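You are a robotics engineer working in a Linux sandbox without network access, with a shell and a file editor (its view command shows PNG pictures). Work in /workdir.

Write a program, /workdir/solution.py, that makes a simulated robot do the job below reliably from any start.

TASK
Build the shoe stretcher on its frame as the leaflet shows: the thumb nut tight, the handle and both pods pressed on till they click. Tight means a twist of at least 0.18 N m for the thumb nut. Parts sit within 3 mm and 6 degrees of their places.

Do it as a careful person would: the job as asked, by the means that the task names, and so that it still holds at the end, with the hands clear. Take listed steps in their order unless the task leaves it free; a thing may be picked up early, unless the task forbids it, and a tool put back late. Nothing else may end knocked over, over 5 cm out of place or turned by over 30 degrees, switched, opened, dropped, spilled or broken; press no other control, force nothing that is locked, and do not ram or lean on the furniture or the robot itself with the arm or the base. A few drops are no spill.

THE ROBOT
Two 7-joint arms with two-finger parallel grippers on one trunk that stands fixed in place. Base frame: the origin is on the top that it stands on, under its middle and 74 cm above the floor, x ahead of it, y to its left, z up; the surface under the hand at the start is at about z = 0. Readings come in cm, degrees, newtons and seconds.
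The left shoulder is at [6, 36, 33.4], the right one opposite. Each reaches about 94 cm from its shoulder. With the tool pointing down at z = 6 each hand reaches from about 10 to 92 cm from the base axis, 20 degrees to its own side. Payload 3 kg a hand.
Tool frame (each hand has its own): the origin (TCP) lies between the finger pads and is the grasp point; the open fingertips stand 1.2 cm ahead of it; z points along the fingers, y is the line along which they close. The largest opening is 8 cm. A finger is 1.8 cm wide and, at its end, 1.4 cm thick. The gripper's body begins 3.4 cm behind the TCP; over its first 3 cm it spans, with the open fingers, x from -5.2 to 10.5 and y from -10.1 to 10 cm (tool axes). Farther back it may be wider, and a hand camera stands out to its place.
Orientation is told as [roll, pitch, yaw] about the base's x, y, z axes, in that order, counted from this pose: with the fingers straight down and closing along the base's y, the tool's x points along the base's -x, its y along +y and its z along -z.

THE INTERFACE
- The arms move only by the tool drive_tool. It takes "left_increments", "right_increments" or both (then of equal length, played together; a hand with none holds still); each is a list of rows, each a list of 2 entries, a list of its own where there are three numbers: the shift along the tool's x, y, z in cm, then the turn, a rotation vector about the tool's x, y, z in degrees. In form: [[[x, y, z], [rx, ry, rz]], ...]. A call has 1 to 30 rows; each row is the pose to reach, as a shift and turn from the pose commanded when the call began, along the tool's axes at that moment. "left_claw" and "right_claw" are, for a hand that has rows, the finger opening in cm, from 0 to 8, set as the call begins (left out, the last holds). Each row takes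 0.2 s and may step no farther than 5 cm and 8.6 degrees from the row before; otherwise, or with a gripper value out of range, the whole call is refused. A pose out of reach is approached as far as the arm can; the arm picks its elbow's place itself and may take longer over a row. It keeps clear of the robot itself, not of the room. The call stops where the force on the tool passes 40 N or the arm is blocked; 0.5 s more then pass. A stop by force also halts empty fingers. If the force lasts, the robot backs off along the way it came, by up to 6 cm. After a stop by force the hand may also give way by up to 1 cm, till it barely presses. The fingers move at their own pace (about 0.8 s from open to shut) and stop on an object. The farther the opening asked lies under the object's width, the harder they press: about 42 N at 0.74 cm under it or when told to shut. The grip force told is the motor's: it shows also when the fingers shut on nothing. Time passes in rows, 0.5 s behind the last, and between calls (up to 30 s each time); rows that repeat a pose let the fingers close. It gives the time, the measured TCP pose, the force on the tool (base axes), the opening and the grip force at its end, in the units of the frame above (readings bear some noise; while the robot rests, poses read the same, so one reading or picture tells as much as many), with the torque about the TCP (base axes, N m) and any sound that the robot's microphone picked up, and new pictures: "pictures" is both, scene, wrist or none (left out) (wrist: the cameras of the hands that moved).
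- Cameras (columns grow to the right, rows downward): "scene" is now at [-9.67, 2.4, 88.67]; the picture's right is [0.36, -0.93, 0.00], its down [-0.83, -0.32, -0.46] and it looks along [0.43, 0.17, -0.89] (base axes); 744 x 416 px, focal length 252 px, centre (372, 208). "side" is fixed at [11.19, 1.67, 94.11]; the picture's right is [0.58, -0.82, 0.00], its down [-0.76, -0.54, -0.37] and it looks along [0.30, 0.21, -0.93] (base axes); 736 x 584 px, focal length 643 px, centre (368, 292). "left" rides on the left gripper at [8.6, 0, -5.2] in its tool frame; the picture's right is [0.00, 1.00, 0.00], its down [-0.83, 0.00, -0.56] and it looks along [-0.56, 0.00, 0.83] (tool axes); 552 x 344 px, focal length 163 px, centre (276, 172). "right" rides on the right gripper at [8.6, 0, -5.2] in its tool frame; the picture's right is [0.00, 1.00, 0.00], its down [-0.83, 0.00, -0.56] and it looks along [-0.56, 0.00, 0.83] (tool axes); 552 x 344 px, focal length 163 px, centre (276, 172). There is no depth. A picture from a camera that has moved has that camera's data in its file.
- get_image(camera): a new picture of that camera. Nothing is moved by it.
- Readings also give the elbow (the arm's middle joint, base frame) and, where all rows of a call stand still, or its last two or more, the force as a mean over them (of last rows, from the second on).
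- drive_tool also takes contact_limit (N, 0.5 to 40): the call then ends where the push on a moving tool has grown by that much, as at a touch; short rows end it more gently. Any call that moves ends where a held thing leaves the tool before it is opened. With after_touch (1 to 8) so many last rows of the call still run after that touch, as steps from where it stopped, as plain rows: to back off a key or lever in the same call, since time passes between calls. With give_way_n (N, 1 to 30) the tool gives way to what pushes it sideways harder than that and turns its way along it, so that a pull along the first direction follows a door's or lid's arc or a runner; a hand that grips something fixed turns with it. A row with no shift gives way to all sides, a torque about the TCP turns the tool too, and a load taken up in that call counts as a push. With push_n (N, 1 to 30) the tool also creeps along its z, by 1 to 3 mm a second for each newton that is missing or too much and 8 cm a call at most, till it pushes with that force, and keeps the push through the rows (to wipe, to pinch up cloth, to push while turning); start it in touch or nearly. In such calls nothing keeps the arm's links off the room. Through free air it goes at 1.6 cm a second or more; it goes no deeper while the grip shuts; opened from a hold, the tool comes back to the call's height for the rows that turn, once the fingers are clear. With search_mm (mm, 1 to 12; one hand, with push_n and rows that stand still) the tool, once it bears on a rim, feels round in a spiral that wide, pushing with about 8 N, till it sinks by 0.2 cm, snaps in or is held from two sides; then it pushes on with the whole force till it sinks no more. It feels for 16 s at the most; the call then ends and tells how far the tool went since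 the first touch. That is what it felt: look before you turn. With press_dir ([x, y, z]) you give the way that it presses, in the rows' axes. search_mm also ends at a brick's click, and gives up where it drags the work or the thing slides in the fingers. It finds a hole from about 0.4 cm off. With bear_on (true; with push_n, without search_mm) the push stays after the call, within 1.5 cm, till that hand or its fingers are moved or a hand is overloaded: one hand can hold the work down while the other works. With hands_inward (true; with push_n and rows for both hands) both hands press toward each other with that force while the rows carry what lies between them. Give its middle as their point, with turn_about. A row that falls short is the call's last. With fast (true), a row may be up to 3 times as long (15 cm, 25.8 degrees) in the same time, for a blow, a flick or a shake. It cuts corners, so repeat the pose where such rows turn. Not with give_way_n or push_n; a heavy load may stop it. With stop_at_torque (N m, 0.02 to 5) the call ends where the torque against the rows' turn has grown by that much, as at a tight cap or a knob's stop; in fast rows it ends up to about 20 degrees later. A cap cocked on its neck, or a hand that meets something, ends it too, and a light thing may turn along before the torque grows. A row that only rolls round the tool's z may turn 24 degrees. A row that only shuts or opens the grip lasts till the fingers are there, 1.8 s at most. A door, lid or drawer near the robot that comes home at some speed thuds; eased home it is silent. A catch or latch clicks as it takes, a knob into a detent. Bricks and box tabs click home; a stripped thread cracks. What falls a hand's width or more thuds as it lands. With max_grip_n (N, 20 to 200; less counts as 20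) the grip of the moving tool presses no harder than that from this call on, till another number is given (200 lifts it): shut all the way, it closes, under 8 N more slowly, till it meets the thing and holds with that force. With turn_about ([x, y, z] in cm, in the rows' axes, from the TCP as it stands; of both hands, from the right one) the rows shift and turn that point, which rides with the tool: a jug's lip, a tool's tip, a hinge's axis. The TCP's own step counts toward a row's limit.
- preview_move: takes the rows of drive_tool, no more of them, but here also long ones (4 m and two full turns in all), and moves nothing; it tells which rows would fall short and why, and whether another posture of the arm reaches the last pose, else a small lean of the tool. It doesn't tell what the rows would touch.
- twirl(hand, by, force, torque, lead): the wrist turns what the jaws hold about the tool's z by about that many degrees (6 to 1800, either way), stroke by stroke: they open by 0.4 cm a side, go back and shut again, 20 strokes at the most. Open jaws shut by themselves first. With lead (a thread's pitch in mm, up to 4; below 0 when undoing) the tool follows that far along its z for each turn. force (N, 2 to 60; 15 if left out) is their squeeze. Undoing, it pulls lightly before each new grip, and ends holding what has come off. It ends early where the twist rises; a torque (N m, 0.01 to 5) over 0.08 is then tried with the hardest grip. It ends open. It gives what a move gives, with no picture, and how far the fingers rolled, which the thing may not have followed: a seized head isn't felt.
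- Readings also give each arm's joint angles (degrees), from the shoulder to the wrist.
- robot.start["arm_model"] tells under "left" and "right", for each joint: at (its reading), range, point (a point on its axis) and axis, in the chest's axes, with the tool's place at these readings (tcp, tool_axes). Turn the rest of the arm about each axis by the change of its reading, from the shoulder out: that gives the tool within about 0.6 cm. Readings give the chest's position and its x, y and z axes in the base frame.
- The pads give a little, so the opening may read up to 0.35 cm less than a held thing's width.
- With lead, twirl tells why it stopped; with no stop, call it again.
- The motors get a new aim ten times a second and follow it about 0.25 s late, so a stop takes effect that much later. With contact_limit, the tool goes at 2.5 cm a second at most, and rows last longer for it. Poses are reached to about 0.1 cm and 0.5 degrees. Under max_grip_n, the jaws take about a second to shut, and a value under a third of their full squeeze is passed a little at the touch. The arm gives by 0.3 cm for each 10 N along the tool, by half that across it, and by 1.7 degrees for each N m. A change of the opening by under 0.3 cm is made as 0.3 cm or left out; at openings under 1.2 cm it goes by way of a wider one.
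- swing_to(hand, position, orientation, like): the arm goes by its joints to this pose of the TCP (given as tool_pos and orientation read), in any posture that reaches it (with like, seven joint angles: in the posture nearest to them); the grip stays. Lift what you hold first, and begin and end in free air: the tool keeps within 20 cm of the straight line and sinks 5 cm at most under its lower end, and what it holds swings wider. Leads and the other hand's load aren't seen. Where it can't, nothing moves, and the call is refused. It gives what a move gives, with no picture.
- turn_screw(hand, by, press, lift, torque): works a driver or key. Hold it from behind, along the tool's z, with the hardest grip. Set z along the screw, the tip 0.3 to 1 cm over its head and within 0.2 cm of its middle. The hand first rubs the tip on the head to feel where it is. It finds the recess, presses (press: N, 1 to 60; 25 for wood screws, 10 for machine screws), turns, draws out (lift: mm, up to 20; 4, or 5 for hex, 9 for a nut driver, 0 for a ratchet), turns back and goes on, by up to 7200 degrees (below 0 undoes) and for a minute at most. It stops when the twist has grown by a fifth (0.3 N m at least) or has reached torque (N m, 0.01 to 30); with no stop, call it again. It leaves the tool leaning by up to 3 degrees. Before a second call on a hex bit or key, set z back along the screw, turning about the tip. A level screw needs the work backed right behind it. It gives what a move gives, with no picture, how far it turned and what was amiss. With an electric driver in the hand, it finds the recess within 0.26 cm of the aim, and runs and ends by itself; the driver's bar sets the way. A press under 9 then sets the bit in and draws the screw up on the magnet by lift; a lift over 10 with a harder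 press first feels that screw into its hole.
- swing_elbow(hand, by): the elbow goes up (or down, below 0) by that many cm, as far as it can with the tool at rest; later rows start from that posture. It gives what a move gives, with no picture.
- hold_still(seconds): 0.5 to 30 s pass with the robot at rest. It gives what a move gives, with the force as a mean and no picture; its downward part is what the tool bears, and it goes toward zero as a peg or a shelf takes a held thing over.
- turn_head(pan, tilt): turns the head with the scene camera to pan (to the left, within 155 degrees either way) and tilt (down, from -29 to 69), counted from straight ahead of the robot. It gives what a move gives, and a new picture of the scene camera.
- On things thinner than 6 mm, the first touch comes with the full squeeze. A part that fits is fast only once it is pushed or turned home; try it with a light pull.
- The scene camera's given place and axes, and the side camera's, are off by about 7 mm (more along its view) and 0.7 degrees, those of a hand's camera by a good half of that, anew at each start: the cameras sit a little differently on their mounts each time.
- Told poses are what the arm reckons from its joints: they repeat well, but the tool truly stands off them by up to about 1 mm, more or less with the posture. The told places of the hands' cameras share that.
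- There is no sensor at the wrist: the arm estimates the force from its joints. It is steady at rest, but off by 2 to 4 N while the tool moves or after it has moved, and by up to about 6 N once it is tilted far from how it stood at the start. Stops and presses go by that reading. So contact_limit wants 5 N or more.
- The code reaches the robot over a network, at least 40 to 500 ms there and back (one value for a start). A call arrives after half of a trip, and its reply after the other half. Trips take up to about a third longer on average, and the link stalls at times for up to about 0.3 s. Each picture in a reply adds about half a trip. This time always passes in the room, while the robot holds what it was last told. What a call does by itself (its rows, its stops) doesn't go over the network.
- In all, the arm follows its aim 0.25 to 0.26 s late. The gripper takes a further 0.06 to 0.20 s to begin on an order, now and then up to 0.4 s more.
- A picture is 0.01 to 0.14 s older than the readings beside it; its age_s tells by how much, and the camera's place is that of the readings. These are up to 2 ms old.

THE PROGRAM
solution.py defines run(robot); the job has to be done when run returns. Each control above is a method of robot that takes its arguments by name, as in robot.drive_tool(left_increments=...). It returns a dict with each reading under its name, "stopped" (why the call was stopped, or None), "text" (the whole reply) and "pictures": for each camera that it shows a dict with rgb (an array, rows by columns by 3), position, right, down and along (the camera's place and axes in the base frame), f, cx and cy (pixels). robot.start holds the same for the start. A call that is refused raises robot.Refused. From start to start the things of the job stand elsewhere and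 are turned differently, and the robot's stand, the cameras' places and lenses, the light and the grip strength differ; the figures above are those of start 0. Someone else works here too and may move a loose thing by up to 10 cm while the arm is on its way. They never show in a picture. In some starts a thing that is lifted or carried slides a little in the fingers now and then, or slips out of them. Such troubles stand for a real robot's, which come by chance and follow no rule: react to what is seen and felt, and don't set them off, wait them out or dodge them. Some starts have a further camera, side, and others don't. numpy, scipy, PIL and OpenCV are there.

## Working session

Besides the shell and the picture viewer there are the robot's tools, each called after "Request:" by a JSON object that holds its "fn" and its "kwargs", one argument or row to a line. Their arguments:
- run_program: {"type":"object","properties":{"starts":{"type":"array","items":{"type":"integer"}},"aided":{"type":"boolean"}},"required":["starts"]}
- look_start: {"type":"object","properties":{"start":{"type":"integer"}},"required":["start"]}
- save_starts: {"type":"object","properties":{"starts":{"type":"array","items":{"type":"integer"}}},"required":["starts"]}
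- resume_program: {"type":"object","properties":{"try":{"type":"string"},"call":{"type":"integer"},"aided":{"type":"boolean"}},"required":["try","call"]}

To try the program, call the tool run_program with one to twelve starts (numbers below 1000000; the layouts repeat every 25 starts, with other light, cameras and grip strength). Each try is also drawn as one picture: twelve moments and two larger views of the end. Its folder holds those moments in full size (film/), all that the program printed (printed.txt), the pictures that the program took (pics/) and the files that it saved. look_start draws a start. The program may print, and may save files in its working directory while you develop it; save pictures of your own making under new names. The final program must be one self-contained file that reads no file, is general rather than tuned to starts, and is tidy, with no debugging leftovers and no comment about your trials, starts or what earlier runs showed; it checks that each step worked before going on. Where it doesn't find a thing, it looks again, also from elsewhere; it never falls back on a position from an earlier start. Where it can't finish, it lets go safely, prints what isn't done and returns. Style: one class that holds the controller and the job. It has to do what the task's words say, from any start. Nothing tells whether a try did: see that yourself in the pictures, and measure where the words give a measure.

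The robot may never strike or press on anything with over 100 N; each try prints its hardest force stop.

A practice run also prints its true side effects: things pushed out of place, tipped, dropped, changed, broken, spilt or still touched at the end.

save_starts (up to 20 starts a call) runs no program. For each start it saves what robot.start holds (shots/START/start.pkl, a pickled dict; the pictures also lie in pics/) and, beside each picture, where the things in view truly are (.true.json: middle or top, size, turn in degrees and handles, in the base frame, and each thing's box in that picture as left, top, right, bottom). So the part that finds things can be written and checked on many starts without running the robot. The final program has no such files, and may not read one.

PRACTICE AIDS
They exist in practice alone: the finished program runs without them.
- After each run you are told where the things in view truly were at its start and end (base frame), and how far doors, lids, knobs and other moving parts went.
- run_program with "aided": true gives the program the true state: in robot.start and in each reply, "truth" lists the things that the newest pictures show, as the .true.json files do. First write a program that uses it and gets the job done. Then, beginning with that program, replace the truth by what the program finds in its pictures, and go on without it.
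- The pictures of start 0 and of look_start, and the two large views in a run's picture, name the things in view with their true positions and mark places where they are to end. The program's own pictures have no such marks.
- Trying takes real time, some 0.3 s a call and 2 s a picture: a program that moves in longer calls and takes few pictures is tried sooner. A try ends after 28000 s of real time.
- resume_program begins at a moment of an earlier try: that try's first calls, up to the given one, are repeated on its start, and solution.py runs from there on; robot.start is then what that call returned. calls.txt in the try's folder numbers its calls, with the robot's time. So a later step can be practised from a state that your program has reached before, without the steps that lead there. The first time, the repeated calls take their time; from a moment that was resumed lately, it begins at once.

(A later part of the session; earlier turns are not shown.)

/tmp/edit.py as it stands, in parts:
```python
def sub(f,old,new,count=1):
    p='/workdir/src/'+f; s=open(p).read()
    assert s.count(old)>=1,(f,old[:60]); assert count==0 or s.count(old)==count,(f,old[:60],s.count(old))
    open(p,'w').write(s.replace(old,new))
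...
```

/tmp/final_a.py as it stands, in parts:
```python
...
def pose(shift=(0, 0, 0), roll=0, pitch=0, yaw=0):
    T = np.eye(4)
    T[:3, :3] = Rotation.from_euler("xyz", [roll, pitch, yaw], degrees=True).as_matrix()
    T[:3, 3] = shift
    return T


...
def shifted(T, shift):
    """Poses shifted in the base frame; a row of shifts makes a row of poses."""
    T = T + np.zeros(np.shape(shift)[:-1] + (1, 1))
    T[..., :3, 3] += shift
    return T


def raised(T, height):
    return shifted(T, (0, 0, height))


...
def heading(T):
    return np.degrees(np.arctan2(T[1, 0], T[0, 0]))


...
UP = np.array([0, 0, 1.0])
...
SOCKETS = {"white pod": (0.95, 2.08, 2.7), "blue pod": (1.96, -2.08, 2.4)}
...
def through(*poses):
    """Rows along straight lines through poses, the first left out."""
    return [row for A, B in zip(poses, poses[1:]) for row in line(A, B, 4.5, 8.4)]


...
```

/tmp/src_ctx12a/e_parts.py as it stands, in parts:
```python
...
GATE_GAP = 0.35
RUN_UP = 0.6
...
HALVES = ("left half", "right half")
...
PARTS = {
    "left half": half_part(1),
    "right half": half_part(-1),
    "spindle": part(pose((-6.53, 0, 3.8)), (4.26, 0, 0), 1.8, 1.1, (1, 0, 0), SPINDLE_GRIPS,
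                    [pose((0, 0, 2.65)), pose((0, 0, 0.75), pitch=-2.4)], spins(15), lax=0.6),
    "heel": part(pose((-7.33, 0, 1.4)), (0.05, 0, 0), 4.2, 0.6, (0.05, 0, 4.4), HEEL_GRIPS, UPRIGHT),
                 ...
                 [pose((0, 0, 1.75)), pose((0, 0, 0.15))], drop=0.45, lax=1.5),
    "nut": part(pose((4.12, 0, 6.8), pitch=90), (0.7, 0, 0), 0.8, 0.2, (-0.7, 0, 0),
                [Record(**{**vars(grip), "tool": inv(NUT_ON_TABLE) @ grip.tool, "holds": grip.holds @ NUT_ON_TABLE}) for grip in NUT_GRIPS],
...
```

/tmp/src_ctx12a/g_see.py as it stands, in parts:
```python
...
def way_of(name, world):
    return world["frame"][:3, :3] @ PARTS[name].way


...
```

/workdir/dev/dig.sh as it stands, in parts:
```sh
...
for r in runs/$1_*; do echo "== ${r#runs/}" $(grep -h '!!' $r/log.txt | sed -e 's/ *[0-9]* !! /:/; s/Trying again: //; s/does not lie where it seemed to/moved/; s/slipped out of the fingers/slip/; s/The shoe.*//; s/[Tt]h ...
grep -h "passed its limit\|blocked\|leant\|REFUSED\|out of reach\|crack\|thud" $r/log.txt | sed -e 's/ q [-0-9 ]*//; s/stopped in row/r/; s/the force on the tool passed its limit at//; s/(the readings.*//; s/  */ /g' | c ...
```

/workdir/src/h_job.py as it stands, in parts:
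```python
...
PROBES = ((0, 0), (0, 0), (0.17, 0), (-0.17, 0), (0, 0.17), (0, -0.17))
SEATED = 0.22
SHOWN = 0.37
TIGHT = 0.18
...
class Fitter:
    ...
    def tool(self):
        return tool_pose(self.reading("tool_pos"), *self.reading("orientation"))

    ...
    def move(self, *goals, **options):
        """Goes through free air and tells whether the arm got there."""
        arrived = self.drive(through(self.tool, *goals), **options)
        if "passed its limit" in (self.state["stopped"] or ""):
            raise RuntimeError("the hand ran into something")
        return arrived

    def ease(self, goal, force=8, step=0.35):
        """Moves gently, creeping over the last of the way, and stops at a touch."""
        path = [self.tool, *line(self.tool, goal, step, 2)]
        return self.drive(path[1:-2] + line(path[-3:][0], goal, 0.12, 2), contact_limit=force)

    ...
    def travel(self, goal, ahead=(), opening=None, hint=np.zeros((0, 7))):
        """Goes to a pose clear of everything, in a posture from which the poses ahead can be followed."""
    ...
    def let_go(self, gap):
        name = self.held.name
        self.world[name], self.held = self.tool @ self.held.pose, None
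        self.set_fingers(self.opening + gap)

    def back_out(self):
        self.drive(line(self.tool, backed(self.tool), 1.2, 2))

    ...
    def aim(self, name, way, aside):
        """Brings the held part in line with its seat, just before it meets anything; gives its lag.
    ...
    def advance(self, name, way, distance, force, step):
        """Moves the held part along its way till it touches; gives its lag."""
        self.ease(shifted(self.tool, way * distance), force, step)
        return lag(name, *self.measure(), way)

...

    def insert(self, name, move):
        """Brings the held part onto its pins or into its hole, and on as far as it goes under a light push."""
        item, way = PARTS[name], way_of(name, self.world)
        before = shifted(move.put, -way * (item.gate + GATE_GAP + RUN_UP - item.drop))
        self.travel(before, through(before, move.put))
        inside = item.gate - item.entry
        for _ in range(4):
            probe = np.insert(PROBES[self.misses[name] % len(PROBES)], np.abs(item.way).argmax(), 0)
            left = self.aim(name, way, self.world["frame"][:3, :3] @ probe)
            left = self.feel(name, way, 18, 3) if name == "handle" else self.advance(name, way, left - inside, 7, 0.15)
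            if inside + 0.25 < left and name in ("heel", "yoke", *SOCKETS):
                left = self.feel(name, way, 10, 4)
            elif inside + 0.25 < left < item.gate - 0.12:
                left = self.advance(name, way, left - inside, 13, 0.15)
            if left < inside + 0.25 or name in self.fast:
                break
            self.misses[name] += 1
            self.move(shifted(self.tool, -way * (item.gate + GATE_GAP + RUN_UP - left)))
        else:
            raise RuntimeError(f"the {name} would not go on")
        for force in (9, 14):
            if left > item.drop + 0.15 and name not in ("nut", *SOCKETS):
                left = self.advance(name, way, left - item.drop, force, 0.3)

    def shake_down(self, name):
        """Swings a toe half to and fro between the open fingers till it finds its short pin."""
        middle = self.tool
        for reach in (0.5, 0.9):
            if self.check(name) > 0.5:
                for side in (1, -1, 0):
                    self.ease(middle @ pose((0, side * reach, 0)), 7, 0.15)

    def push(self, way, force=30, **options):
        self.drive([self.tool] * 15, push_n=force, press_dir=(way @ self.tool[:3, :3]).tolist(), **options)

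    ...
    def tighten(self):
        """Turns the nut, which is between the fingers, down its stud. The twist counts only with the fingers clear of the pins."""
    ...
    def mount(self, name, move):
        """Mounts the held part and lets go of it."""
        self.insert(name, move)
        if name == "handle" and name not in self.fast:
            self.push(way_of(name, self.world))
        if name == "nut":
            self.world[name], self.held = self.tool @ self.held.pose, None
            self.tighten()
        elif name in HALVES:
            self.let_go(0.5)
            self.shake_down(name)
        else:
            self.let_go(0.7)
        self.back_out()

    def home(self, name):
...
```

```bash
cd /workdir; sed -n 170,470p src/f_plan.py
```

```text
                                  for before, after in zip(stops, stops[1:])])


# ---------------------------------------------------------------- choosing a move

STAGING_COST = 4
SHOVING_COST = 6.5


def workable(arm, ground, moves, ways_of):
    """The best of some moves that the arm can make in one go, with its path and the postures that it may begin in."""
    known, best, tried = {}, None, 0

    def usable(tool):
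        key = tool.round(2).tobytes()
        if key not in known:
            joints = postures(arm, tool)
            least = follow(arm, ground, joints, [tool, backed(tool), *way_out(arm, ground, backed(tool))])[0]
            least *= headroom(ground, np.array([backed(tool, 2), backed(tool)]), HAND, 0.25).min() > 0.2
            known[key] = joints[least > 0.3], least[least > 0.3]
        return known[key]

    for move in sorted(moves, key=lambda move: move.cost):
        if move.cost == np.inf or len(known) > 70 or tried > 14 or (best and move.cost > best.cost - 0.5):
            break
        if len(usable(move.take)[0]) and len(usable(move.put)[0]):
            tried += 1
            for way in ways_of(move):
                move.path = through(move.take, *way, move.put, backed(move.put)) + way_out(arm, ground, backed(move.put))
                joints, least = usable(move.take)
                least = np.minimum(least, follow(arm, ground, joints, move.path)[0])
                if least.max() > 0.3:
                    move.cost += 4 * max(0, 1.2 - least.max())
                    move.arm, move.postures = arm, joints[least > 0.3]
                    best = move if not best or move.cost < best.cost else best
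                    break
    return best


def carrying(ground, name, run_in):
    """Gives the ways of a move that lifts a part; run_in leads to its last pose."""
    def ways_of(move):
        before = shifted(move.put, -run_in)
        return ([*way, before] for way in ways(ground, move.take, before, move.grip.width, carry(move.grip.holds, SHAPES[name].hull)))

    return ways_of


def placing_move(arm, name, world, grips, ends, run_in, kind):
    """Takes a part by one of some grips and brings it to one of the poses ends."""
    item, ground, mounting, moves = PARTS[name], terrain(world, [name]), kind == "mount", []
    for grip in grips:
        if grip.firm or not mounting:
            takes, puts = world[name] @ item.alike @ grip.tool, ends @ grip.tool
            take_costs = cramp(arm, ground, takes, grip.width, grip.opening)
            if np.isfinite(take_costs).any():
                put_costs = cramp(arm, ground, puts, grip.width, grip.width + 0.8, grip.proud * mounting)
                costs = grip.cost + take_costs[:, None] + put_costs + turns_between(takes, puts) / 90
                moves += [Record(kind=kind, cost=costs[i, j], grip=grip, take=takes[i], put=puts[j], end=ends[j])
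                          for i, j in np.argwhere(np.isfinite(costs))]
    return workable(arm, ground, moves, carrying(ground, name, run_in))


def seat_of(name, world):
    return world["frame"] @ PARTS[name].seat


def cheapest(moves, good_enough):
    """The best of some moves, or the first that is good enough; they are worked out only as far as needed."""
    best = None
    for move in filter(None, moves):
        best = move if not best or move.cost < best.cost else best
        if best.cost < good_enough:
            break
    return best


def mounting_move(arms, name, world):
    item = PARTS[name]
    ends = raised(seat_of(name, world), item.drop) @ item.alike
    run_in = way_of(name, world) * (item.gate + GATE_GAP + RUN_UP - item.drop)
    return cheapest((placing_move(arm, name, world, item.grips, ends, run_in, "mount") for arm in arms), 2.5)


def roomy_spots(arm, name, world):
    """Places on the table to put a part down, the roomiest near by first."""
    heights = np.maximum(terrain(world, [name]).heights, TRUNK)
    heights[np.abs(SPOTS[..., 1] - world["frame"][1, 3]) > 34] += 1
    low, high = (cv2.distanceTransform(np.uint8(heights < top), cv2.DIST_L2, 5) * CELL for top in (0.1, 4.5))
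    merit = (np.minimum(low - SHAPES[name].radius, 5) + np.minimum(high, 14) / 2 - norm(SPOTS - world[name][:2, 3], axis=2) / 12
             - np.maximum(np.abs(norm(SPOTS - arm.base, axis=2) - 50) - 18, 0) / 2 - np.maximum(18 - SPOTS[..., 0], 0))
    for _ in range(3):
        spot = SPOTS.reshape(-1, 2)[merit.argmax()]
        yield np.r_[spot, 0]
        merit[norm(SPOTS - spot, axis=2) < 12] = -99


def staging_move(arm, arms, name, world, later, grips=None):
    """A move to a roomy place from which the part can be mounted in the later world; its cost counts both."""
    stance = shifted(PARTS[name].stances[-1], -SHAPES[name].centre * (1, 1, 0))
    for spot in roomy_spots(arm, name, world):
        ends = np.array([pose(spot, yaw=yaw) @ stance for yaw in range(0, 360, 20)])
        while len(ends) and (move := placing_move(arm, name, world, grips or PARTS[name].grips, ends, -2 * UP, "stage")):
            if then := mounting_move(arms, name, {**later, name: move.end}):
                move.cost += then.cost + STAGING_COST
                return move
            ends = ends[[apart(end, move.end)[1] > 50 for end in ends]]
    return None


def lean_from(name, T, stance):
    """The angle by which a part leans out of a stance, and the direction that would be up in it."""
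    ups = PARTS[name].alike[:, :3, :3] @ stance[2, :3] @ T[:3, :3].T
    return np.degrees(np.arccos(ups[:, 2].max().clip(-1, 1))), ups[ups[:, 2].argmax()]


def toppled(name, T):
    return lean_from(name, T, PARTS[name].stances[-1])[0] > 20


def release(name, holds, stance):
    """The cost and the pose, over the origin, in which to let go of a held part so that it settles into a stance."""
    shape, best = SHAPES[name], (np.inf, None)
    height = carry(stance, shape.centre)[2]
    for lean in range(-75, 76, 5):
        end = tool_pose((0, 0, 0), pitch=lean) @ holds
        tilt, up = lean_from(name, end, stance)
        if tilt < (33 if height < 3 else 8):
            end, tilt = (levelled(end, up, UP), 0) if tilt < 8 else (end, tilt)
            end = shifted(end, -carry(end, shape.centre))
            tool = end @ inv(holds)
            end = raised(end, -np.r_[carry(end, shape.hull), carry(tool, HAND) - 0.4, carry(tool, FINGERS) - 0.1][:, 2].min())
            cost = (tilt + 40 * max(carry(end, shape.centre)[2] - height, 0)) / 4 + abs(lean) / 45
            best = min(best, (cost, end), key=lambda option: option[0])
    return best


def pinches(name, T):
    """Grips that serve to set a fallen part right. The fingers close level, which turns the part square to them."""
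    spun, alone = T @ PARTS[name].alike, relief({name: T})
    goals = [PARTS[name].stances[-1]] + [stance for stance in FALLEN[name].poses[:1] if lean_from(name, T, stance)[0] > 45]
    for point, axis, width in FALLEN[name].pinches:
        slopes = np.abs(spun[:, 2, axis])
        for lying in spun[slopes < min(slopes.min() + 0.1, 0.75)][:12]:
            across, centre = lying[:3, axis], carry(lying, point)
            squared = levelled(lying @ pose(point), across, unit(across * (1, 1, 0))) @ pose(np.negative(point))
            opening = min(width + 1.4 + 4 * abs(across[2]), 8)
            for lean, yaw, lift in product(range(-50, 51, 10), (-90, 90), (0, 0.35, 0.7, 1)):
                tool = tool_pose(centre + lift * UP, pitch=lean, yaw=np.degrees(np.arctan2(across[1], across[0])) + yaw)
                if headroom(alone, tool[None], np.r_[HAND, finger_points(opening)], 0)[0] > 0:
                    for detour, goal in enumerate(goals):
                        cost, end = release(name, inv(tool) @ squared, goal)
                        if cost < 15:
                            yield Record(tool=inv(T) @ tool, holds=inv(tool) @ squared, width=width, opening=opening, play=0.7,
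                                         end=end, detour=detour, cost=cost + 10 * detour + 2 * lift + 6 * abs(across[2]))


def righting_move(arm, arms, name, world, grips):
    """Turns a part that has fallen over back into its stance, or into a pose from which it can be got up."""
    T, ground = world[name], terrain(world, [name])
    costs = np.array([grip.cost + cramp(arm, ground, (T @ grip.tool)[None], grip.width, grip.opening)[0] / 3 for grip in grips])

    def moves_to(spot):
        for i in np.argsort(costs)[:40]:
            take, ends = T @ grips[i].tool, np.array([pose(spot, yaw=yaw) @ grips[i].end for yaw in range(0, 360, 30)])
            puts = ends @ inv(grips[i].holds)
            totals = costs[i] + cramp(arm, ground, puts, grips[i].width, grips[i].width + 1.2) / 3 + turns_between(take[None], puts)[0] / 90
            yield from (Record(kind="right", cost=cost, grip=grips[i], take=take, put=put, end=end) for cost, put, end in zip(totals, puts, ends))

    for moves in map(list, map(moves_to, roomy_spots(arm, name, world))):
        while move := workable(arm, ground, moves, carrying(ground, name, -2 * UP)):
            if not move.grip.detour or raising_move(arms, name, {**world, name: move.end}):
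                return move
            moves = [other for other in moves if apart(other.end, move.end)[1] > 50]
    return None


def prods(name, T, bearing):
    """Tool poses with the fingertips just behind a part, and their grips. Spread fingers keep it from turning."""
    shape, alone = SHAPES[name], relief({name: T})
    hull, (way, aside, _) = carry(T, shape.hull), pose(yaw=bearing)[:3, :3].T
    length, breadth, height = np.ptp(hull @ np.c_[way, aside, UP], axis=0)
    spread = min(0.35 * breadth, 5)
    for (opening, yaw), lean, share, offset in product(((spread, 0), (spread, 180), *product([0], range(0, 360, 90))), LEANS,
                                                       (0.1, 0.55) if height > 2.5 else (0, 0.28), (0, -0.7, 0.7)):
        tool, tips = tool_pose(carry(T, shape.centre) + offset * aside, pitch=lean, yaw=bearing + yaw) @ pose((0, 0, -1)), finger_points(opening)
        tool = raised(tool, 0.1 + hull[:, 2].min() + share * height - carry(tool, tips)[:, 2].min())
        row = shifted(tool, -np.outer(np.arange(shape.radius + 5, 0, -0.25), way))
        if first := np.argmax(headroom(alone, row, tips, 0.5) < 0.05):
            cost = abs(lean) / 20 + 2 * share + 4 * abs(offset) + min(length / breadth, 4) + (0 if opening else shape.radius / 2)
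            yield row[first - 1], Record(tool=inv(T) @ row[first - 1], opening=opening, cost=cost)


def taking_costs(arms, ground, T, slides, grips, alike):
    """How hard it is to get hold of a part after each of some slides."""
    costs = np.full(len(slides), np.inf)
    for grip, arm in product(sorted(grips, key=lambda grip: grip.cost), arms):
        tools = T @ alike @ grip.tool
        for tool in tools[(tools[:, 2, 2] < -0.5) & (np.abs(tools[:, 2, 1]) < 0.19)]:
            if len(rows := np.flatnonzero(costs > grip.cost + 2)):
                costs[rows] = np.minimum(costs[rows], grip.cost + cramp(arm, ground, shifted(tool, slides[rows]), grip.width, grip.opening))
    return costs


def slidable(ground, name, T, slides):
    """After which slides a part no more than grazes other things, beyond what it seems to do now."""
    sunk = (clearances(ground, shifted(T, np.r_[np.zeros((1, 3)), slides]), SHAPES[name].hull, 0) < -0.2).mean(1)
    return sunk[1:] < sunk[0] + 0.03


def distances_to_room(ground, name, T):
    """For slides of up to 30 cm each way, how far a part then still is from open ground, going round things."""
    slides = np.mgrid[-30:31, -30:31, 0:1].reshape(3, -1).T
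    free = slidable(ground, name, T, slides).reshape(61, 61)
    far = np.float32(99 * (headroom(ground, shifted(T, slides), SHAPES[name].hull[::4], 6) < -0.5)).reshape(61, 61)
    for _ in range(50):
        far = np.where(free, np.minimum(far, cv2.erode(far, None) + 1), 99)
    return far


def shoving_move(arms, name, world, grips, alike):
    """Slides a part that lies on the table to where one of some grips can take it, or else part of the way to open ground.

    At a cost, small loose parts are swept along.
    """
    shape, T, moves = SHAPES[name], world[name], {arm.hand: [] for arm in arms}
    small = [other for other in ("nut", *SOCKETS) if other != name and other in world and not engaged(other, world)]
    whole, ground, swept = terrain(world), terrain(world, [name]), terrain(world, [name, *small])
    far = distances_to_room(swept, name, T)
    for bearing in range(0, 360, 15) if carry(T, shape.hull)[:, 2].min() < 0.65 else ():
        slides = np.outer(np.arange(1, 25), pose(yaw=bearing)[:3, 0])
        slides = slides[:np.cumprod(slidable(swept, name, T, slides)).sum()]
        starts = [(cramp(arm, whole, take[None], grip.opening, grip.opening)[0], arm, take, grip)
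                  for (take, grip), arm in product(prods(name, T, bearing) if len(slides) > 2 else (), arms)]
        starts = [start for start in starts if start[0] < np.inf]
        if not starts:
            continue
        goals = taking_costs(arms, ground, T, slides, grips, alike) + 3 * (headroom(ground, shifted(T, slides), shape.hull, 1.25) < -0.5)
        left = far[tuple(np.round(slides[1:-1, :2] + 30).astype(int).T)]
        goals = np.minimum(np.max([goals[:-2], goals[1:-1], goals[2:]], 0), np.where(left < far[30, 30] - 1.5, 14 + left, np.inf))
        goals += np.arange(len(goals)) / 3 + 8 * (1 - np.cumprod(slidable(ground, name, T, slides))[2:])
        for tight, arm, take, grip in starts if goals.min() < np.inf else ():
            path = shifted(take, slides[:goals.argmin() + 3])
            tights = np.maximum.accumulate(cramp(arm, swept, path, grip.opening, grip.opening).clip(min=tight))[2:]
            costs = SHOVING_COST + grip.cost + goals[:len(tights)] + tights
            k = costs.argmin()
            near = [other for other in small if norm((path[:k + 3] - world[other])[:, :2, 3], axis=1).min() < 2 * shape.radius + 3]
            moves[arm.hand].append(Record(kind="shove", cost=costs[k], grip=grip, take=take, put=path[k + 2],
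                                          end=shifted(T, slides[k + 1]), near=near))
    return cheapest((workable(arm, swept, moves[arm.hand], lambda move: [[]]) for arm in arms), 0)


def lifting_move(arms, name, world, stuck=False):
    """Mounts a part, or first puts it down somewhere better. A part that is stuck on the frame goes back to the table."""
    def moves():
        yield None if stuck else mounting_move(arms, name, world)
        yield from (staging_move(arm, arms, name, world, world) for arm in arms)

    return cheapest(moves(), STAGING_COST + 3)


def raising_move(arms, name, world):
    """Gets a fallen part up: by one of its usual grips if the hand can lie that low, else by setting it right."""
    grips = list(pinches(name, world[name]))
    return lifting_move(arms, name, world) or cheapest((righting_move(arm, arms, name, world, grips) for arm in arms), 0)


def makeshift_move(arms, name, world):
    """Gets a part out of a nook by a grip that is a little askew or off its middle."""
    up, grips = PARTS[name].stances[-1][2, :3], []
    for grip, shift, turn in product(PARTS[name].grips, (-0.35, 0, 0.35), (-5, 0, 5)):
        tool = turned_about(grip.tool[None], np.zeros(3), [turn * up], shift * np.cross(grip.tool[:3, 1], up))[0]
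        grips.append(Record(**{**vars(grip), "tool": tool, "holds": inv(tool), "play": 0.7,
                               "cost": grip.cost + 4 * abs(shift) + abs(turn) / 5}))
    return cheapest((staging_move(arm, arms, name, world, world, grips) for arm in arms), np.inf)


def next_move(arms, name, world, stuck=False):
    """The next thing to do with a part: lift it, get it up or, where the hand has too little room for that, shove it."""
    if toppled(name, world[name]):
        return raising_move(arms, name, world) or shoving_move(arms, name, world, list(pinches(name, world[name]))[::3], UPRIGHT)
    best = lifting_move(arms, name, world, stuck)
    if best and best.cost < SHOVING_COST + 6:
        return best
    shove = shoving_move(arms, name, world, PARTS[name].grips, PARTS[name].alike)
    if best and shove:
        then = lifting_move(arms, name, {**world, name: shove.end})
        return shove if then and then.cost + shove.cost < best.cost + 3 else best
    return best or shove or makeshift_move(arms, name, world)


def early_move(arms, name, world):
    """A move that gets a part out of a place that the parts before it would wall in, if it lies in one."""
    later = {**world, **{other: seat_of(other, world) for other in ORDER[:ORDER.index(name)]}}
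    late = next_move(arms, name, later)
    if late and late.cost < 2.5 * STAGING_COST:
        return None
    early = cheapest((staging_move(arm, arms, name, world, later) for arm in arms), 2.5 * STAGING_COST)
    if not early and not late:
        return shoving_move(arms, name, world, PARTS[name].grips, PARTS[name].alike)
    return early if early and (not late or early.cost < late.cost + 3) else None
```

```bash
cd /workdir; cp /tmp/final_a.py solution.py; sed -e 's/{"left joints allow[^]]*\].,\?//; s/stopped in row//; s/(left hand)://' runs/045_start716/printed.txt | cut -c1-220
```

```text
home [36.46, 15.54, 8.82] F [0.2, 0.7, 0.2] o 2.34  }
(0, 0) adv7 [36.51, 15.56, 8.42] F [1.2, 1.5, 0.5] o 2.34  5  the force on the tool changed  }
   adv13 [36.52, 15.57, 8.41] F [-0.6, 2.2, 2.5] o 2.34  4  the force on the tool changed  }
   feel [36.52, 15.65, 8.17] F [0.0, 3.3, -0.1] o 2.34  15  it sank and bears again, or i  'the left tool went since the first touch': '[-0.01, 0.11, -0.25]'}
(0.15, 0) adv7 [36.7, 15.59, 8.41] F [-0.3, 1.7, 1.4] o 2.34  5  the force on the tool changed  }
   adv13 [36.71, 15.59, 8.42] F [-1.0, 1.6, 0.5] o 2.34  4  the force on the tool changed  }
   feel [36.45, 15.65, 8.14] F [0.8, 3.4, 1.8] o 2.34  15  it sank and bears again, or i  'the left tool went since the first touch': '[-0.24, 0.07, -0.25]'}
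(-0.15, 0) adv7 [36.33, 15.55, 8.4] F [-0.7, 2.2, 3.4] o 2.34  }
   adv13 [36.36, 15.54, 8.4] F [-1.0, 2.8, 1.9] o 2.34  4  the force on the tool changed  }
   feel [36.6, 15.66, 8.15] F [-0.6, 3.1, 1.1] o 2.34  15  it sank and bears again, or i  'the left tool went since the first touch': '[0.25, 0.11, -0.23]'}
(0, 0.15) adv7 [36.45, 15.72, 8.4] F [-0.6, 1.0, 1.0] o 2.34  5  the force on the tool changed  }
   adv13 [36.47, 15.75, 8.15] F [-1.2, 2.1, 3.8] o 2.34  }
   feel [36.08, 15.72, 8.34] F [2.3, 1.8, 0.6] o 2.34  15  it sank and bears again, or i  'the left tool went since the first touch': '[-0.39, -0.01, 0.18]'}
(0, -0.15) adv7 [36.43, 15.38, 8.38] F [-0.9, 1.5, 0.6] o 2.34  5  the force on the tool changed  }
   adv13 [36.44, 15.39, 8.38] F [-0.6, 4.2, 6.4] o 2.34  4  the force on the tool changed  }
   feel [36.51, 15.67, 8.11] F [1.0, 1.6, 0.4] o 2.34  15  it sank and bears again, or i  'the left tool went since the first touch': '[0.06, 0.28, -0.25]'}
(0.3, 0) adv7 [36.77, 15.5, 8.36] F [-0.9, 2.6, 3.9] o 2.34  }
   adv13 [36.78, 15.48, 8.36] F [0.7, 1.9, 1.0] o 2.34  4  the force on the tool changed  }
   feel [36.36, 15.65, 8.15] F [1.7, 2.7, -0.3] o 2.34  15  it sank and bears again, or i  'the left tool went since the first touch': '[-0.41, 0.17, -0.21]'}
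(-0.3, 0) adv7 [36.18, 15.52, 8.36] F [-0.7, 2.6, 3.7] o 2.34  }
   adv13 [36.19, 15.5, 8.37] F [-0.7, 1.1, -0.4] o 2.34  4  the force on the tool changed  }
   feel [36.61, 15.64, 8.14] F [-1.1, 2.2, 1.3] o 2.34  15  it sank and bears again, or i  'the left tool went since the first touch': '[0.41, 0.13, -0.23]'}
(0, 0.3) adv7 [36.54, 15.82, 8.38] F [0.9, 2.0, 0.3] o 2.34  5  the force on the tool changed  }
   adv13 [36.51, 15.83, 8.38] F [0.4, 0.7, 1.6] o 2.34  4  the force on the tool changed  }
   feel [36.76, 15.78, 8.19] F [-1.6, 0.5, 1.1] o 2.34  15  it sank and bears again, or i  'the left tool went since the first touch': '[0.25, -0.03, -0.19]'}
(0, -0.3) adv7 [36.42, 15.24, 8.38] F [-1.2, 2.1, 4.5] o 2.34  }
   adv13 [36.43, 15.23, 8.39] F [0.7, 1.8, 0.8] o 2.34  3  the force on the tool changed  }
   feel [36.29, 14.88, 7.88] F [-1.2, 0.3, 2.6] o 2.34  15  it sank and bears again, or i  'the left tool went since the first touch': '[-0.15, -0.35, -0.5]'}
```

```bash
cd /workdir; rm -rf /tmp/src_ctx13a; cp -r src /tmp/src_ctx13a; python - <<'E'
import sys; sys.path.insert(0,'/tmp')
from edit import *
sub('h_job.py','''    def insert(self, name, move):
        """Brings the held part onto its pins or into its hole, and on as far as it goes under a light push."""
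        item, way = PARTS[name], way_of(name, self.world)
        before = shifted(move.put, -way * (item.gate + GATE_GAP + RUN_UP - item.drop))
        self.travel(before, through(before, move.put))
        inside = item.gate - item.entry
''','''    def insert(self, name):
        """Brings the held part onto its pins or into its hole, and on as far as it goes under a light push."""
        item, way = PARTS[name], way_of(name, self.world)
        inside = item.gate - item.entry
''')
sub('h_job.py','''name not in ("nut", *SOCKETS):
                left = self.advance(name, way, left - item.drop, force, 0.3)
''','''name not in SOCKETS:
                left = self.advance(name, way, left - item.drop, force, 0.3)

    def start_nut(self):
        """Sets the held nut on its stud. It is on when it stands lower than it does off centre, on the stud's tip."""
        entry, heights = PARTS["nut"].entry, []
        for aside in NUT_PROBES:
            self.aim("nut", -UP, np.r_[aside, 0])
            self.ease(raised(self.tool, -GATE_GAP - 2.5 * entry), 10, 0.15)
            heights.append(self.tool[2, 3])
            if abs(heights[0] - heights[-1] - entry) < entry / 2:
                return
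            self.move(raised(self.tool, GATE_GAP + RUN_UP))
        raise RuntimeError("the nut would not go on")
''')
sub('h_job.py','''        self.insert(name, move)
        if name == "handle" and name not in self.fast:
            self.push(way_of(name, self.world))
        if name == "nut":
            self.world[name], self.held = self.tool @ self.held.pose, None
            self.tighten()
        elif name in HALVES:
            self.let_go(0.5)
            self.shake_down(name)
        else:
            self.let_go(0.7)
        self.back_out()
''','''        item, way = PARTS[name], way_of(name, self.world)
        before = shifted(move.put, -way * (item.gate + GATE_GAP + RUN_UP - item.drop))
        self.travel(before, through(before, move.put))
        if name == "nut":
            self.start_nut()
            self.world[name], self.held = self.tool @ self.held.pose, None
            self.tighten()
        elif name in HALVES:
            self.insert(name)
            self.let_go(0.5)
            self.shake_down(name)
        else:
            self.insert(name)
            if name == "handle" and name not in self.fast:
                self.push(way)
            self.let_go(0.7)
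        self.back_out()
''')
sub('h_job.py','''SEATED = 0.22
''','''NUT_PROBES = ((0.45, 0), (0, 0), *[(r * np.cos(a), r * np.sin(a)) for r in (0.12, 0.21) for a in np.radians([0, 180, 60, 240, 120, 300])])
SEATED = 0.22
''')
sub('e_parts.py','(0.7, 0, 0), 0.8, 0.2, (-0.7, 0, 0)','(0.7, 0, 0), 0.8, 0.25, (-0.7, 0, 0)')
E
grep -n "entry" src/*.py; cat src/g_see.py; ls dev
```

```text
src/e_parts.py:22:def part(seat, lead, gate, entry, press, grips, stances, alike=UPRIGHT, way=(0, 0, -1), drop=0, lax=0.9):
src/e_parts.py:25:    lead: the point that meets a pin or a hole first, at gate before the seat; it has to go in by entry.
src/e_parts.py:28:    return Record(seat=seat, lead=np.array(lead, float), gate=gate, entry=entry, press=np.array(press, float), grips=grips,
src/h_job.py:397:        inside = item.gate - item.entry
src/h_job.py:418:        entry, heights = PARTS["nut"].entry, []
src/h_job.py:421:            self.ease(raised(self.tool, -GATE_GAP - 2.5 * entry), 10, 0.15)
src/h_job.py:423:            if abs(heights[0] - heights[-1] - entry) < entry / 2:

# ---------------------------------------------------------------- telling where the parts are

FOUND = 1.7
STILL_THERE = 1.3
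LOOKALIKE_TURNS = {"frame": (180,), "heel": (90, 180, 270), "yoke": range(60, 360, 60), "handle": (180,),
                   **{name: range(30, 360, 30) for name in SOCKETS}}
POD_HEAD = np.array([-0.28, 0, 0])
FACING_BONUS = {"nut": 0.32, "handle": 0.08, **dict.fromkeys(SOCKETS, 0.16)}


def covers_of(world, name, point):
    """The triangles of the other things near a point."""
    return np.concatenate([NOTHING] + [carry(T, SHAPES[other].triangles) for other, T in world.items() if other != name
                                       and norm(carry(T, SHAPES[other].centre) - point) < SHAPES[other].radius + 14])


def best_views(views, point, count=4):
    ranked = sorted(views, key=lambda view: -worth(view, point))[:count]
    return [view for view in ranked if worth(view, point) > 0] or ranked[:1]


def stance_near(name, T):
    """The way of standing or lying that is like T, or None."""
    for stance, turned in product(PARTS[name].stances, T @ PARTS[name].alike):
        up = turned[:3, :3] @ stance[2, :3]
        if up[2] > np.cos(np.radians(11)) and abs(turned[2, 3] - stance[2, 3]) < 0.4:
            return at_height(levelled(turned, up, UP), stance[2, 3])
    return None


def filled(world, name, margin):
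    """A function that tells which points lie under the table top, or inside or within a margin of the things but one."""
    heights = cv2.dilate(relief({other: T for other, T in world.items() if other != name}).heights, disc(margin))
    return lambda points: points[..., 2] < heights[cells(points)] - 0.3


def sighting(name, candidates, views, world, loyalty=0.1):
    """The best fit from candidate poses, and its score: over FOUND where the thing is there, 3 at the very most.

    The winner is also tried turned round, as it may look alike. A usual stance is likelier than any other, and so, by loyalty,
    is the way round that the part was seen before. A hub, bore or peg that faces the camera fits nearly as well when taken to
    face away, but not the other way round, so that is favoured. A pod's round head fits any way; only fine edges tell its peg.
    """
    shape, taken = SHAPES[name], filled(world, name, 0)

    def fitted(T):
        centre = carry(T, shape.centre)
        near, covers = best_views(views, centre), covers_of(world, name, centre)
        standing = stance_near(name, T) if name in PARTS else T
        spread = (1, 1, 0.5, 15, 15, 20) if standing is None else (1, 1, 0.03, 0.5, 0.5, 20)
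        T = refine(shape, T if standing is None else standing, near, covers, spread, (0.5, 0.3, 0.2, 0.15))
        facing = np.mean([max(unit(view.camera[:3, 3] - centre) @ T[:3, 0], 0) for view in near])
        edges = support(shape, T, near, covers)
        score = edges + np.sum(likeness(shape, T[None], near)) - 0.1 * (standing is None) + FACING_BONUS.get(name, 0) * facing
        if name in world and T[:3, 0] @ world[name][:3, 0] < -0.2:
            score -= loyalty
        if name in SOCKETS and T[2, 0] > 0.3 > world.get(name, UPRIGHT[0])[2, 0]:
            score -= 0.2
        if name in PARTS and not engaged(name, {**world, name: T}):
            score -= 2 * max(taken(carry(T, shape.hull)).mean() - 0.12, 0)
        return Record(score=score, pose=T, rank=score + 2 * edges * (name in SOCKETS))

    best = max(map(fitted, candidates), key=lambda fit: fit.rank)
    centre = carry(best.pose, POD_HEAD if name in SOCKETS else shape.centre)
    turns = [pose(centre, yaw=yaw) @ pose(-centre) @ best.pose for yaw in LOOKALIKE_TURNS.get(name, ())]
    if name == "nut":
        turns.append(best.pose @ pose((-0.44, 0, 0), yaw=180))
    best = max([best, *map(fitted, turns)], key=lambda fit: fit.rank)
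    return best.score, best.pose


def stance_groups(name, seen_before, loose):
    """The ways that a thing may stand, in groups that are each searched for. A loose search also looks on top of things."""
    if name not in PARTS:
        return [UPRIGHT]
    groups = [PARTS[name].stances]
    if seen_before or loose or SHAPES[name].radius < 2.2:
        groups += [[T] for T in FALLEN[name].poses]
    return [np.array([raised(T, z) for T in group for z in ((0, 0, 1.5, 3, 4.5) if loose else (0,))]) for group in groups]


def best_in(name, groups, views, area, world, loose, rng, hints=(), loyalty=0.1):
    """The best fit of a thing in an area, and its merit."""
    taken = filled(world, name, 0.5)
    candidates = [T for group in groups for T in guesses(SHAPES[name], group, views, area, taken, loose, rng)]
    return sighting(name, [*hints, *candidates], views, world, loyalty)


def still_there(name, world, view, margin, rng):
    """The pose of a part in a close picture; None if it doesn't show where it was, or shows better by a margin elsewhere.

    A rod fits about as well when slid along itself, so no rival close by takes the spindle's place.
    """
    T, shape = world[name], SHAPES[name]
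    centre = carry(T, shape.centre)
    score, seen = sighting(name, [T], [view], world, margin - 0.05)
    groups = [T[None]] + stance_groups(name, False, 0) * int(shape.radius < 2.2)
    rival, other = best_in(name, groups, [view], (centre - 7, centre + 7), world, 0, rng, loyalty=margin - 0.05)
    if rival > score and name != "spindle" and norm(carry(other, shape.centre) - centre) < 0.6:
        score, seen = rival, other
    return seen if score > max(STILL_THERE, rival - margin) else None


def on_holder(name, world):
    stance = stance_near(name, world[name]) if name in HOLDERS and not engaged(name, world) else None
    return stance is not None and abs(stance[2, 3] - PARTS[name].stances[0][2, 3]) < 0.1


def holders_under(name, T):
    """The poses that a part's holder may have; the wheel and the handle would lie on it either way round."""
    turns = (0, 180) if name in ("wheel", "handle") else (0,)
    return [pose((*T[:2, 3], 0), yaw=heading(T) + turn) @ pose((-HOLDERS[name][1], 0, 0)) for turn in turns]


def mates(name, world):
    """The other parts that lie on the holder of a part."""
    return [other for other in HOLDERS if name in HOLDERS and other != name and other in world
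            and HOLDERS[other][0] == HOLDERS[name][0] and on_holder(other, world)]


def nearest_seat(name, T, frame):
    """The seat of a part; a round part keeps the spin that it has at T."""
    seats = frame @ PARTS[name].seat @ PARTS[name].alike
    seat = min(seats, key=lambda seat: apart(seat, T)[1])
    return seat if len(seats) == 1 else shifted(levelled(T, T[:3, 0], seat[:3, 0]), seat[:3, 3] - T[:3, 3])


def way_of(name, world):
    return world["frame"][:3, :3] @ PARTS[name].way


def lag(name, T, seat, way):
    """How far the leading point of a part at T still is from its seat."""
    return (carry(seat, PARTS[name].lead) - carry(T, PARTS[name].lead)) @ way


def engaged(name, world):
    """Whether a part is on its pins or in its hole, however far."""
    item, T, way = PARTS[name], world[name], way_of(name, world)
    seat = nearest_seat(name, T, world["frame"])
    miss = carry(seat, item.lead) - carry(T, item.lead)
    return -0.5 < miss @ way < item.gate and norm(np.cross(miss, way)) < 0.4 and apart(T, seat)[1] < 15


def assembly_seen(world, mounted, view):
    """The pose of the frame in one picture, told by the frame and all that is mounted on it, if enough of them shows."""
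    things = [(SHAPES[name], world[name], covers_of(world, name, carry(world[name], SHAPES[name].centre)))
              for name in ("frame", *mounted)]
    found = joined([match(shape, T, view, covers, 0.25) for shape, T, covers in things])
    trust = np.clip((found.length * found.sure).sum() / 120, 0.1, 1)
    return correction(things, [view], trust * np.repeat([0.1, 0.2], 3), (0.25, 0.15, 0.15), view.tool) @ world["frame"]


def best_fit(name, starts, view, world, spread, pivot):
    """The support and the pose of the best fit of a part to one picture. The first of the starts is the likeliest."""
    shape, covers = SHAPES[name], covers_of(world, name, starts[0][:3, 3])
    fits = [refine(shape, start, [view], covers, spread, (0.4, 0.3, 0.2, 0.15, 0.15), pivot) for start in starts]
    scores = [support(shape, fit, [view], covers) - 0.08 * bool(k) for k, fit in enumerate(fits)]
    return max(scores), fits[np.argmax(scores)]


def held_seen(name, T, world, view):
    """The support and the pose of a held part that may have slid or tipped since it was at T. A rod's slide doesn't show."""
    slides = (0,) if name == "spindle" else (0, 0.4, -0.4, 0.8)
    changes = [pose((0, 0, slide)) for slide in slides]
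    changes += [pose(pitch=7 * side) for side in (-1, 1) if SHAPES[name].radius > 2.2]
    changes += [pose((0.3 * side, 0, 0)) for side in (-1, 1) if name in HALVES]
    starts = [view.tool @ change @ inv(view.tool) @ T for change in changes]
    return best_fit(name, starts, view, world, (0.08, 0.05, 0.02 + max(slides) / 4, 1.5, 4, 1.5), view.tool)


def seated_seen(name, seat, world, view):
    """The support and the pose of a part that should be on its seat, or on the way there. The spindle may ride on a collar."""
    way, fork = way_of(name, world), world["frame"] @ pose((FORKS[0], 0, 3.8))
    starts = [shifted(seat, -way * gap) for gap in np.arange(0, PARTS[name].gate + 0.2, 0.45)]
    starts += [fork @ pose((slide, 0, 0), pitch=-9) @ inv(fork) @ seat for slide in (-0.4, 0.4) if name == "spindle"]
    lead = pose(carry(seat, PARTS[name].lead))
    return best_fit(name, starts, view, world, np.r_[0.05 + 0.25 * np.abs(way), 1.5, 1.5, 1.5], lead)
ba.py
base.py
db.pk
dig.sh
ed.py
ex2.py
g_half.py
g_lathe.py
g_rest.py
g_toe.py
geo.py
gfit.py
half3.pk
head.py
layouts.py
lg.sh
lib.py
lint.py
m.py
mock.py
mockall.sh
ms.sh
nutview.py
rect.py
t_617.py
t_617b.py
t_alike.py
t_asm.py
t_at.py
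t_cal.py
t_col.py
t_dbg.py
t_dbg2.py
t_dbg3.py
t_drop.py
t_drop1.py
t_fall.py
t_find.py
t_fing.py
t_fit.py
t_flip.py
t_guess.py
t_guess2.py
t_guess3.py
t_held.py
t_held2.py
t_hover.py
t_ik.py
t_kin.py
t_map.py
t_margin.py
t_near.py
t_nook.py
t_nut.py
t_plan.py
t_pod.py
t_podflip.py
t_rest.py
t_right.py
t_shove.py
t_slide.py
t_still.py
t_tip.py
t_tip2.py
t_which.py
tail.py
toe.pk
toe2.pk
tri.py
v_at.py
v_look.py
v_raw.py
v_true.py
x_drop.py
x_grip.py
x_noise.py
x_nut.py
x_park.py
x_search.py
```

```bash
cd /workdir; python - <<'E'
import sys; sys.path.insert(0,'/tmp')
from edit import *
sub('h_job.py','''        """Sets the held nut on its stud. It is on when it stands lower than it does off centre, on the stud's tip."""
        entry, heights = PARTS["nut"].entry, []
        for aside in NUT_PROBES:
            self.aim("nut", -UP, np.r_[aside, 0])
''','''        """Sets the held nut on its stud. It is on when it stands lower than it did off centre, on the stud's tip."""
        entry, heights = PARTS["nut"].entry, []
        for radius, bearing in NUT_PROBES:
            self.aim("nut", -UP, radius * pose(yaw=heading(self.tool) + bearing)[:3, 1])
''')
sub('h_job.py','abs(heights[0] - heights[-1] - entry)','abs(max(heights) - heights[-1] - entry)')
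sub('h_job.py','''((0.45, 0), (0, 0), *[(r * np.cos(a), r * np.sin(a)) for r in (0.12, 0.21) for a in np.radians([0, 180, 60, 240, 120, 300])])''','''((0.35, 0), (0, 0), *product((0.13, 0.23), (180, 60, 300, 120, 240, 0)))''')
E
cat dev/lib.py dev/head.py; sed -n 1,95p src/d_vision.py | grep -n -A22 "def make_view"; cat runs/044_start716/pics/$(ls runs/044_start716/pics | grep json | tail -1); cat dev/x_drop.py
```

```text
import sys,pickle,glob,time,json
import numpy as np,cv2
sys.path.insert(0,'/workdir/dev')
for _f in sorted(glob.glob('/workdir/src/[a-y]_*.py')):
    exec(compile(open(_f).read(),_f,'exec'),globals())
np.set_printoptions(precision=2,suppress=True,linewidth=200)
TN={'left toe half':'left half','right toe half':'right half','heel block':'heel','cone spindle':'spindle','knurled wheel':'wheel','yoke plate':'yoke','thumb nut':'nut','stretcher handle':'handle','white bunion pod':'white pod','blue bunion pod':'blue pod','stretcher frame':'frame'}
def true_pose(n,t):
    c,y=t['centre'],t['yaw']
    if n=='frame': return pose((c[0],c[1],0),yaw=y)
    if 'half' in n: return pose(c,yaw=y)@pose((0,-1.9 if n[0]=='l' else 1.9,-2.2))
    if n=='heel': return pose(c,yaw=y)@pose((-.07,0,-2.2))
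    if n=='yoke': return pose(c,yaw=y)
    if n=='nut': return pose(c,pitch=90)
    return pose(c,yaw=y+180)
def truths(V):
    out={}
    for p,d,T in V:
        for t in (T['things'] if isinstance(T,dict) else T):
            if t['name'] in TN: out[TN[t['name']]]=true_pose(TN[t['name']],t)
    return out
def grid(ims,n):
    h=max(i.shape[0] for i in ims); w=max(i.shape[1] for i in ims)
    ims=[cv2.copyMakeBorder(i,0,h-i.shape[0],0,w-i.shape[1],cv2.BORDER_CONSTANT) for i in ims]
    while len(ims)%n: ims.append(ims[0]*0)
    return np.vstack([np.hstack(ims[i:i+n]) for i in range(0,len(ims),n)])
def load_survey(f):
    V,start,scene=pickle.load(open(f,'rb'))
    tools=[tool_pose(d['left_tool_pos'],*d['left_orientation']) for p,d,t in V]
    mount=inv(tools[0])@camera_pose(V[0][0])
    return [make_view(p,T,d['left_opening'],mount) for (p,d,t),T in zip(V,tools)],mount,truths(V)
def crop(view,items,size=220,covers=None,pad=8):
    ms=[match(SHAPES[n],T,view,NOTHING if covers is None else covers,.3) for n,T in items]; uv=ms[0].pixels
    if len(uv)<3: return np.zeros((size,size,3),np.uint8)
    lo=np.maximum(uv.min(0).astype(int)-pad,0); hi=uv.max(0).astype(int)+pad
    im=view.image[lo[1]:hi[1],lo[0]:hi[0],::-1]; k=size/max(im.shape[:2]); im=cv2.resize(np.clip(im*max(1,110/im.mean()),0,255).astype(np.uint8),None,fx=k,fy=k,interpolation=cv2.INTER_CUBIC)
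    for m in ms:
        for p,w,o in zip(m.pixels,m.sure,m.offset): cv2.circle(im,tuple(np.round(((p-lo+.5)*k-.5)*8).astype(int)),7,(0,255,0) if w>.4 and abs(o)<1 else (255,0,255),-1,cv2.LINE_AA,3)
    return np.ascontiguousarray(im[::-1,::-1])
def load_run(d):
    """All looks of a run: records with picture, tool, opening, mount, world, held, truth."""
    L=pickle.load(open(d+'/looks.pkl','rb')); fs=[f for f in sorted(glob.glob(d+'/pics/*_left.png')+glob.glob(d+'/pics/*_right.png'),key=lambda f:int(f.split('/')[-1].split('_')[0])) if int(f.split('/')[-1].split('_')[0])]
    out=[]
    for l,f in zip(L,fs):
        p=json.load(open(f[:-3]+'json')); p['rgb']=cv2.imread(f)[...,::-1]; out.append(Record(pic=p,file=f,**l))
    return out
def view_of(l,mount=None): return make_view(l.pic,l.tool,l.opening,l.mount if mount is None else mount)
def surveys():
    for f in sorted(glob.glob('/workdir/runs/019*/survey.pkl')):
        v,m,t=load_survey(f); yield f.split('/')[3],v,m,t
    for d in sorted(glob.glob('/workdir/runs/020*')):
        L=load_run(d)[:10]; t={}
        for l in L: t.update({n:true_pose(n,x) for n,x in l.truth.items() if n in TN.values()})
        yield d.split('/')[3],[view_of(l) for l in L],L[0].mount,t
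exec(open('/workdir/dev/t_plan.py').read().split("if __name__")[0])
def show(m): return m and '%s %s c%.1f take %s %s put %s %s o%.1f'%(m.arm.hand,m.kind,m.cost,m.take[:3,3],ori(m.take),m.put[:3,3],ori(m.put),m.grip.opening)
def world_at(run,n): return [l for l in pickle.load(open('/workdir/runs/%s/looks.pkl'%run,'rb')) if l['n']>=n][0]['world']
74:def make_view(picture, tool, opening, mount):
75-    image = picture["rgb"].astype(np.float32)
76-    solids = [carry(tool, rings) for rings in fingers(opening)]
77-    view = Record(image=image, tint=tints(image), paints={}, tool=tool, camera=tool @ mount, f=picture["f"],
78-                  centre=np.array([picture["cx"], picture["cy"]]) - 0.5,
79-                  fingers=np.concatenate([faces(rings)[0] for rings in solids]))
80-    free = np.zeros(image.shape[:2], np.uint8)
81-    free[:PALM_ROW] = 1
82-    for rings in solids:
83-        cv2.fillConvexPoly(free, cv2.convexHull(project(view, rings.reshape(-1, 3)).astype(np.int32)), 0)
84-    view.free = cv2.erode(free, np.ones((5, 5), np.uint8)).astype(np.float32)
85-    view.ridges = np.dstack([ridges(view.tint) * view.free[..., None], view.free])
86-    return view
87-
88-
89-def worth(view, points):
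90-    """How much a picture tells about points: nothing where they are covered or far off."""
91-    distance = norm(points - view.camera[:3, 3], axis=-1)
92-    return sample(view.free, project(view, points)) * np.clip((58 - distance) / 40, 0, 1) ** 2
93-
94-
95-# ---------------------------------------------------------------- measuring a pose
{"position": [45.51, 16.74, 21.36], "right": [0.4917, -0.8708, -0.0033], "down": [-0.7198, -0.4087, 0.5611], "along": [-0.4899, -0.2735, -0.8278], "f": 162.9, "cx": 276.0, "cy": 172.0, "age_s": 0.049}
class _Clumsy(Fitter):
    def insert(s, name, move):
        if name in s.victims:
            s.victims.remove(name)
            end = int(np.argmin([apart(T, move.put)[0] + apart(T, move.put)[1] / 10 for T in move.path]))
            path = move.path[:max(end - 1, 2)]
            k = int(s.luck.integers(1, len(path)))
            s.drive(path[:k])
            s.held = None
            s.drive(path[k:k + 2], s.opening + 1.2)
            s.world[name] = s.tool @ move.grip.holds
            s.lost.add(name)
            raise RuntimeError(f"DROPPED {name}")
        Fitter.insert(s, name, move)
def _main(robot):
    me = _Clumsy(robot)
    me.luck = np.random.default_rng(int(robot.start["pictures"]["left"]["rgb"].sum()))
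    me.victims = list(me.luck.choice(ORDER, 4, replace=False))
    me.run()
```

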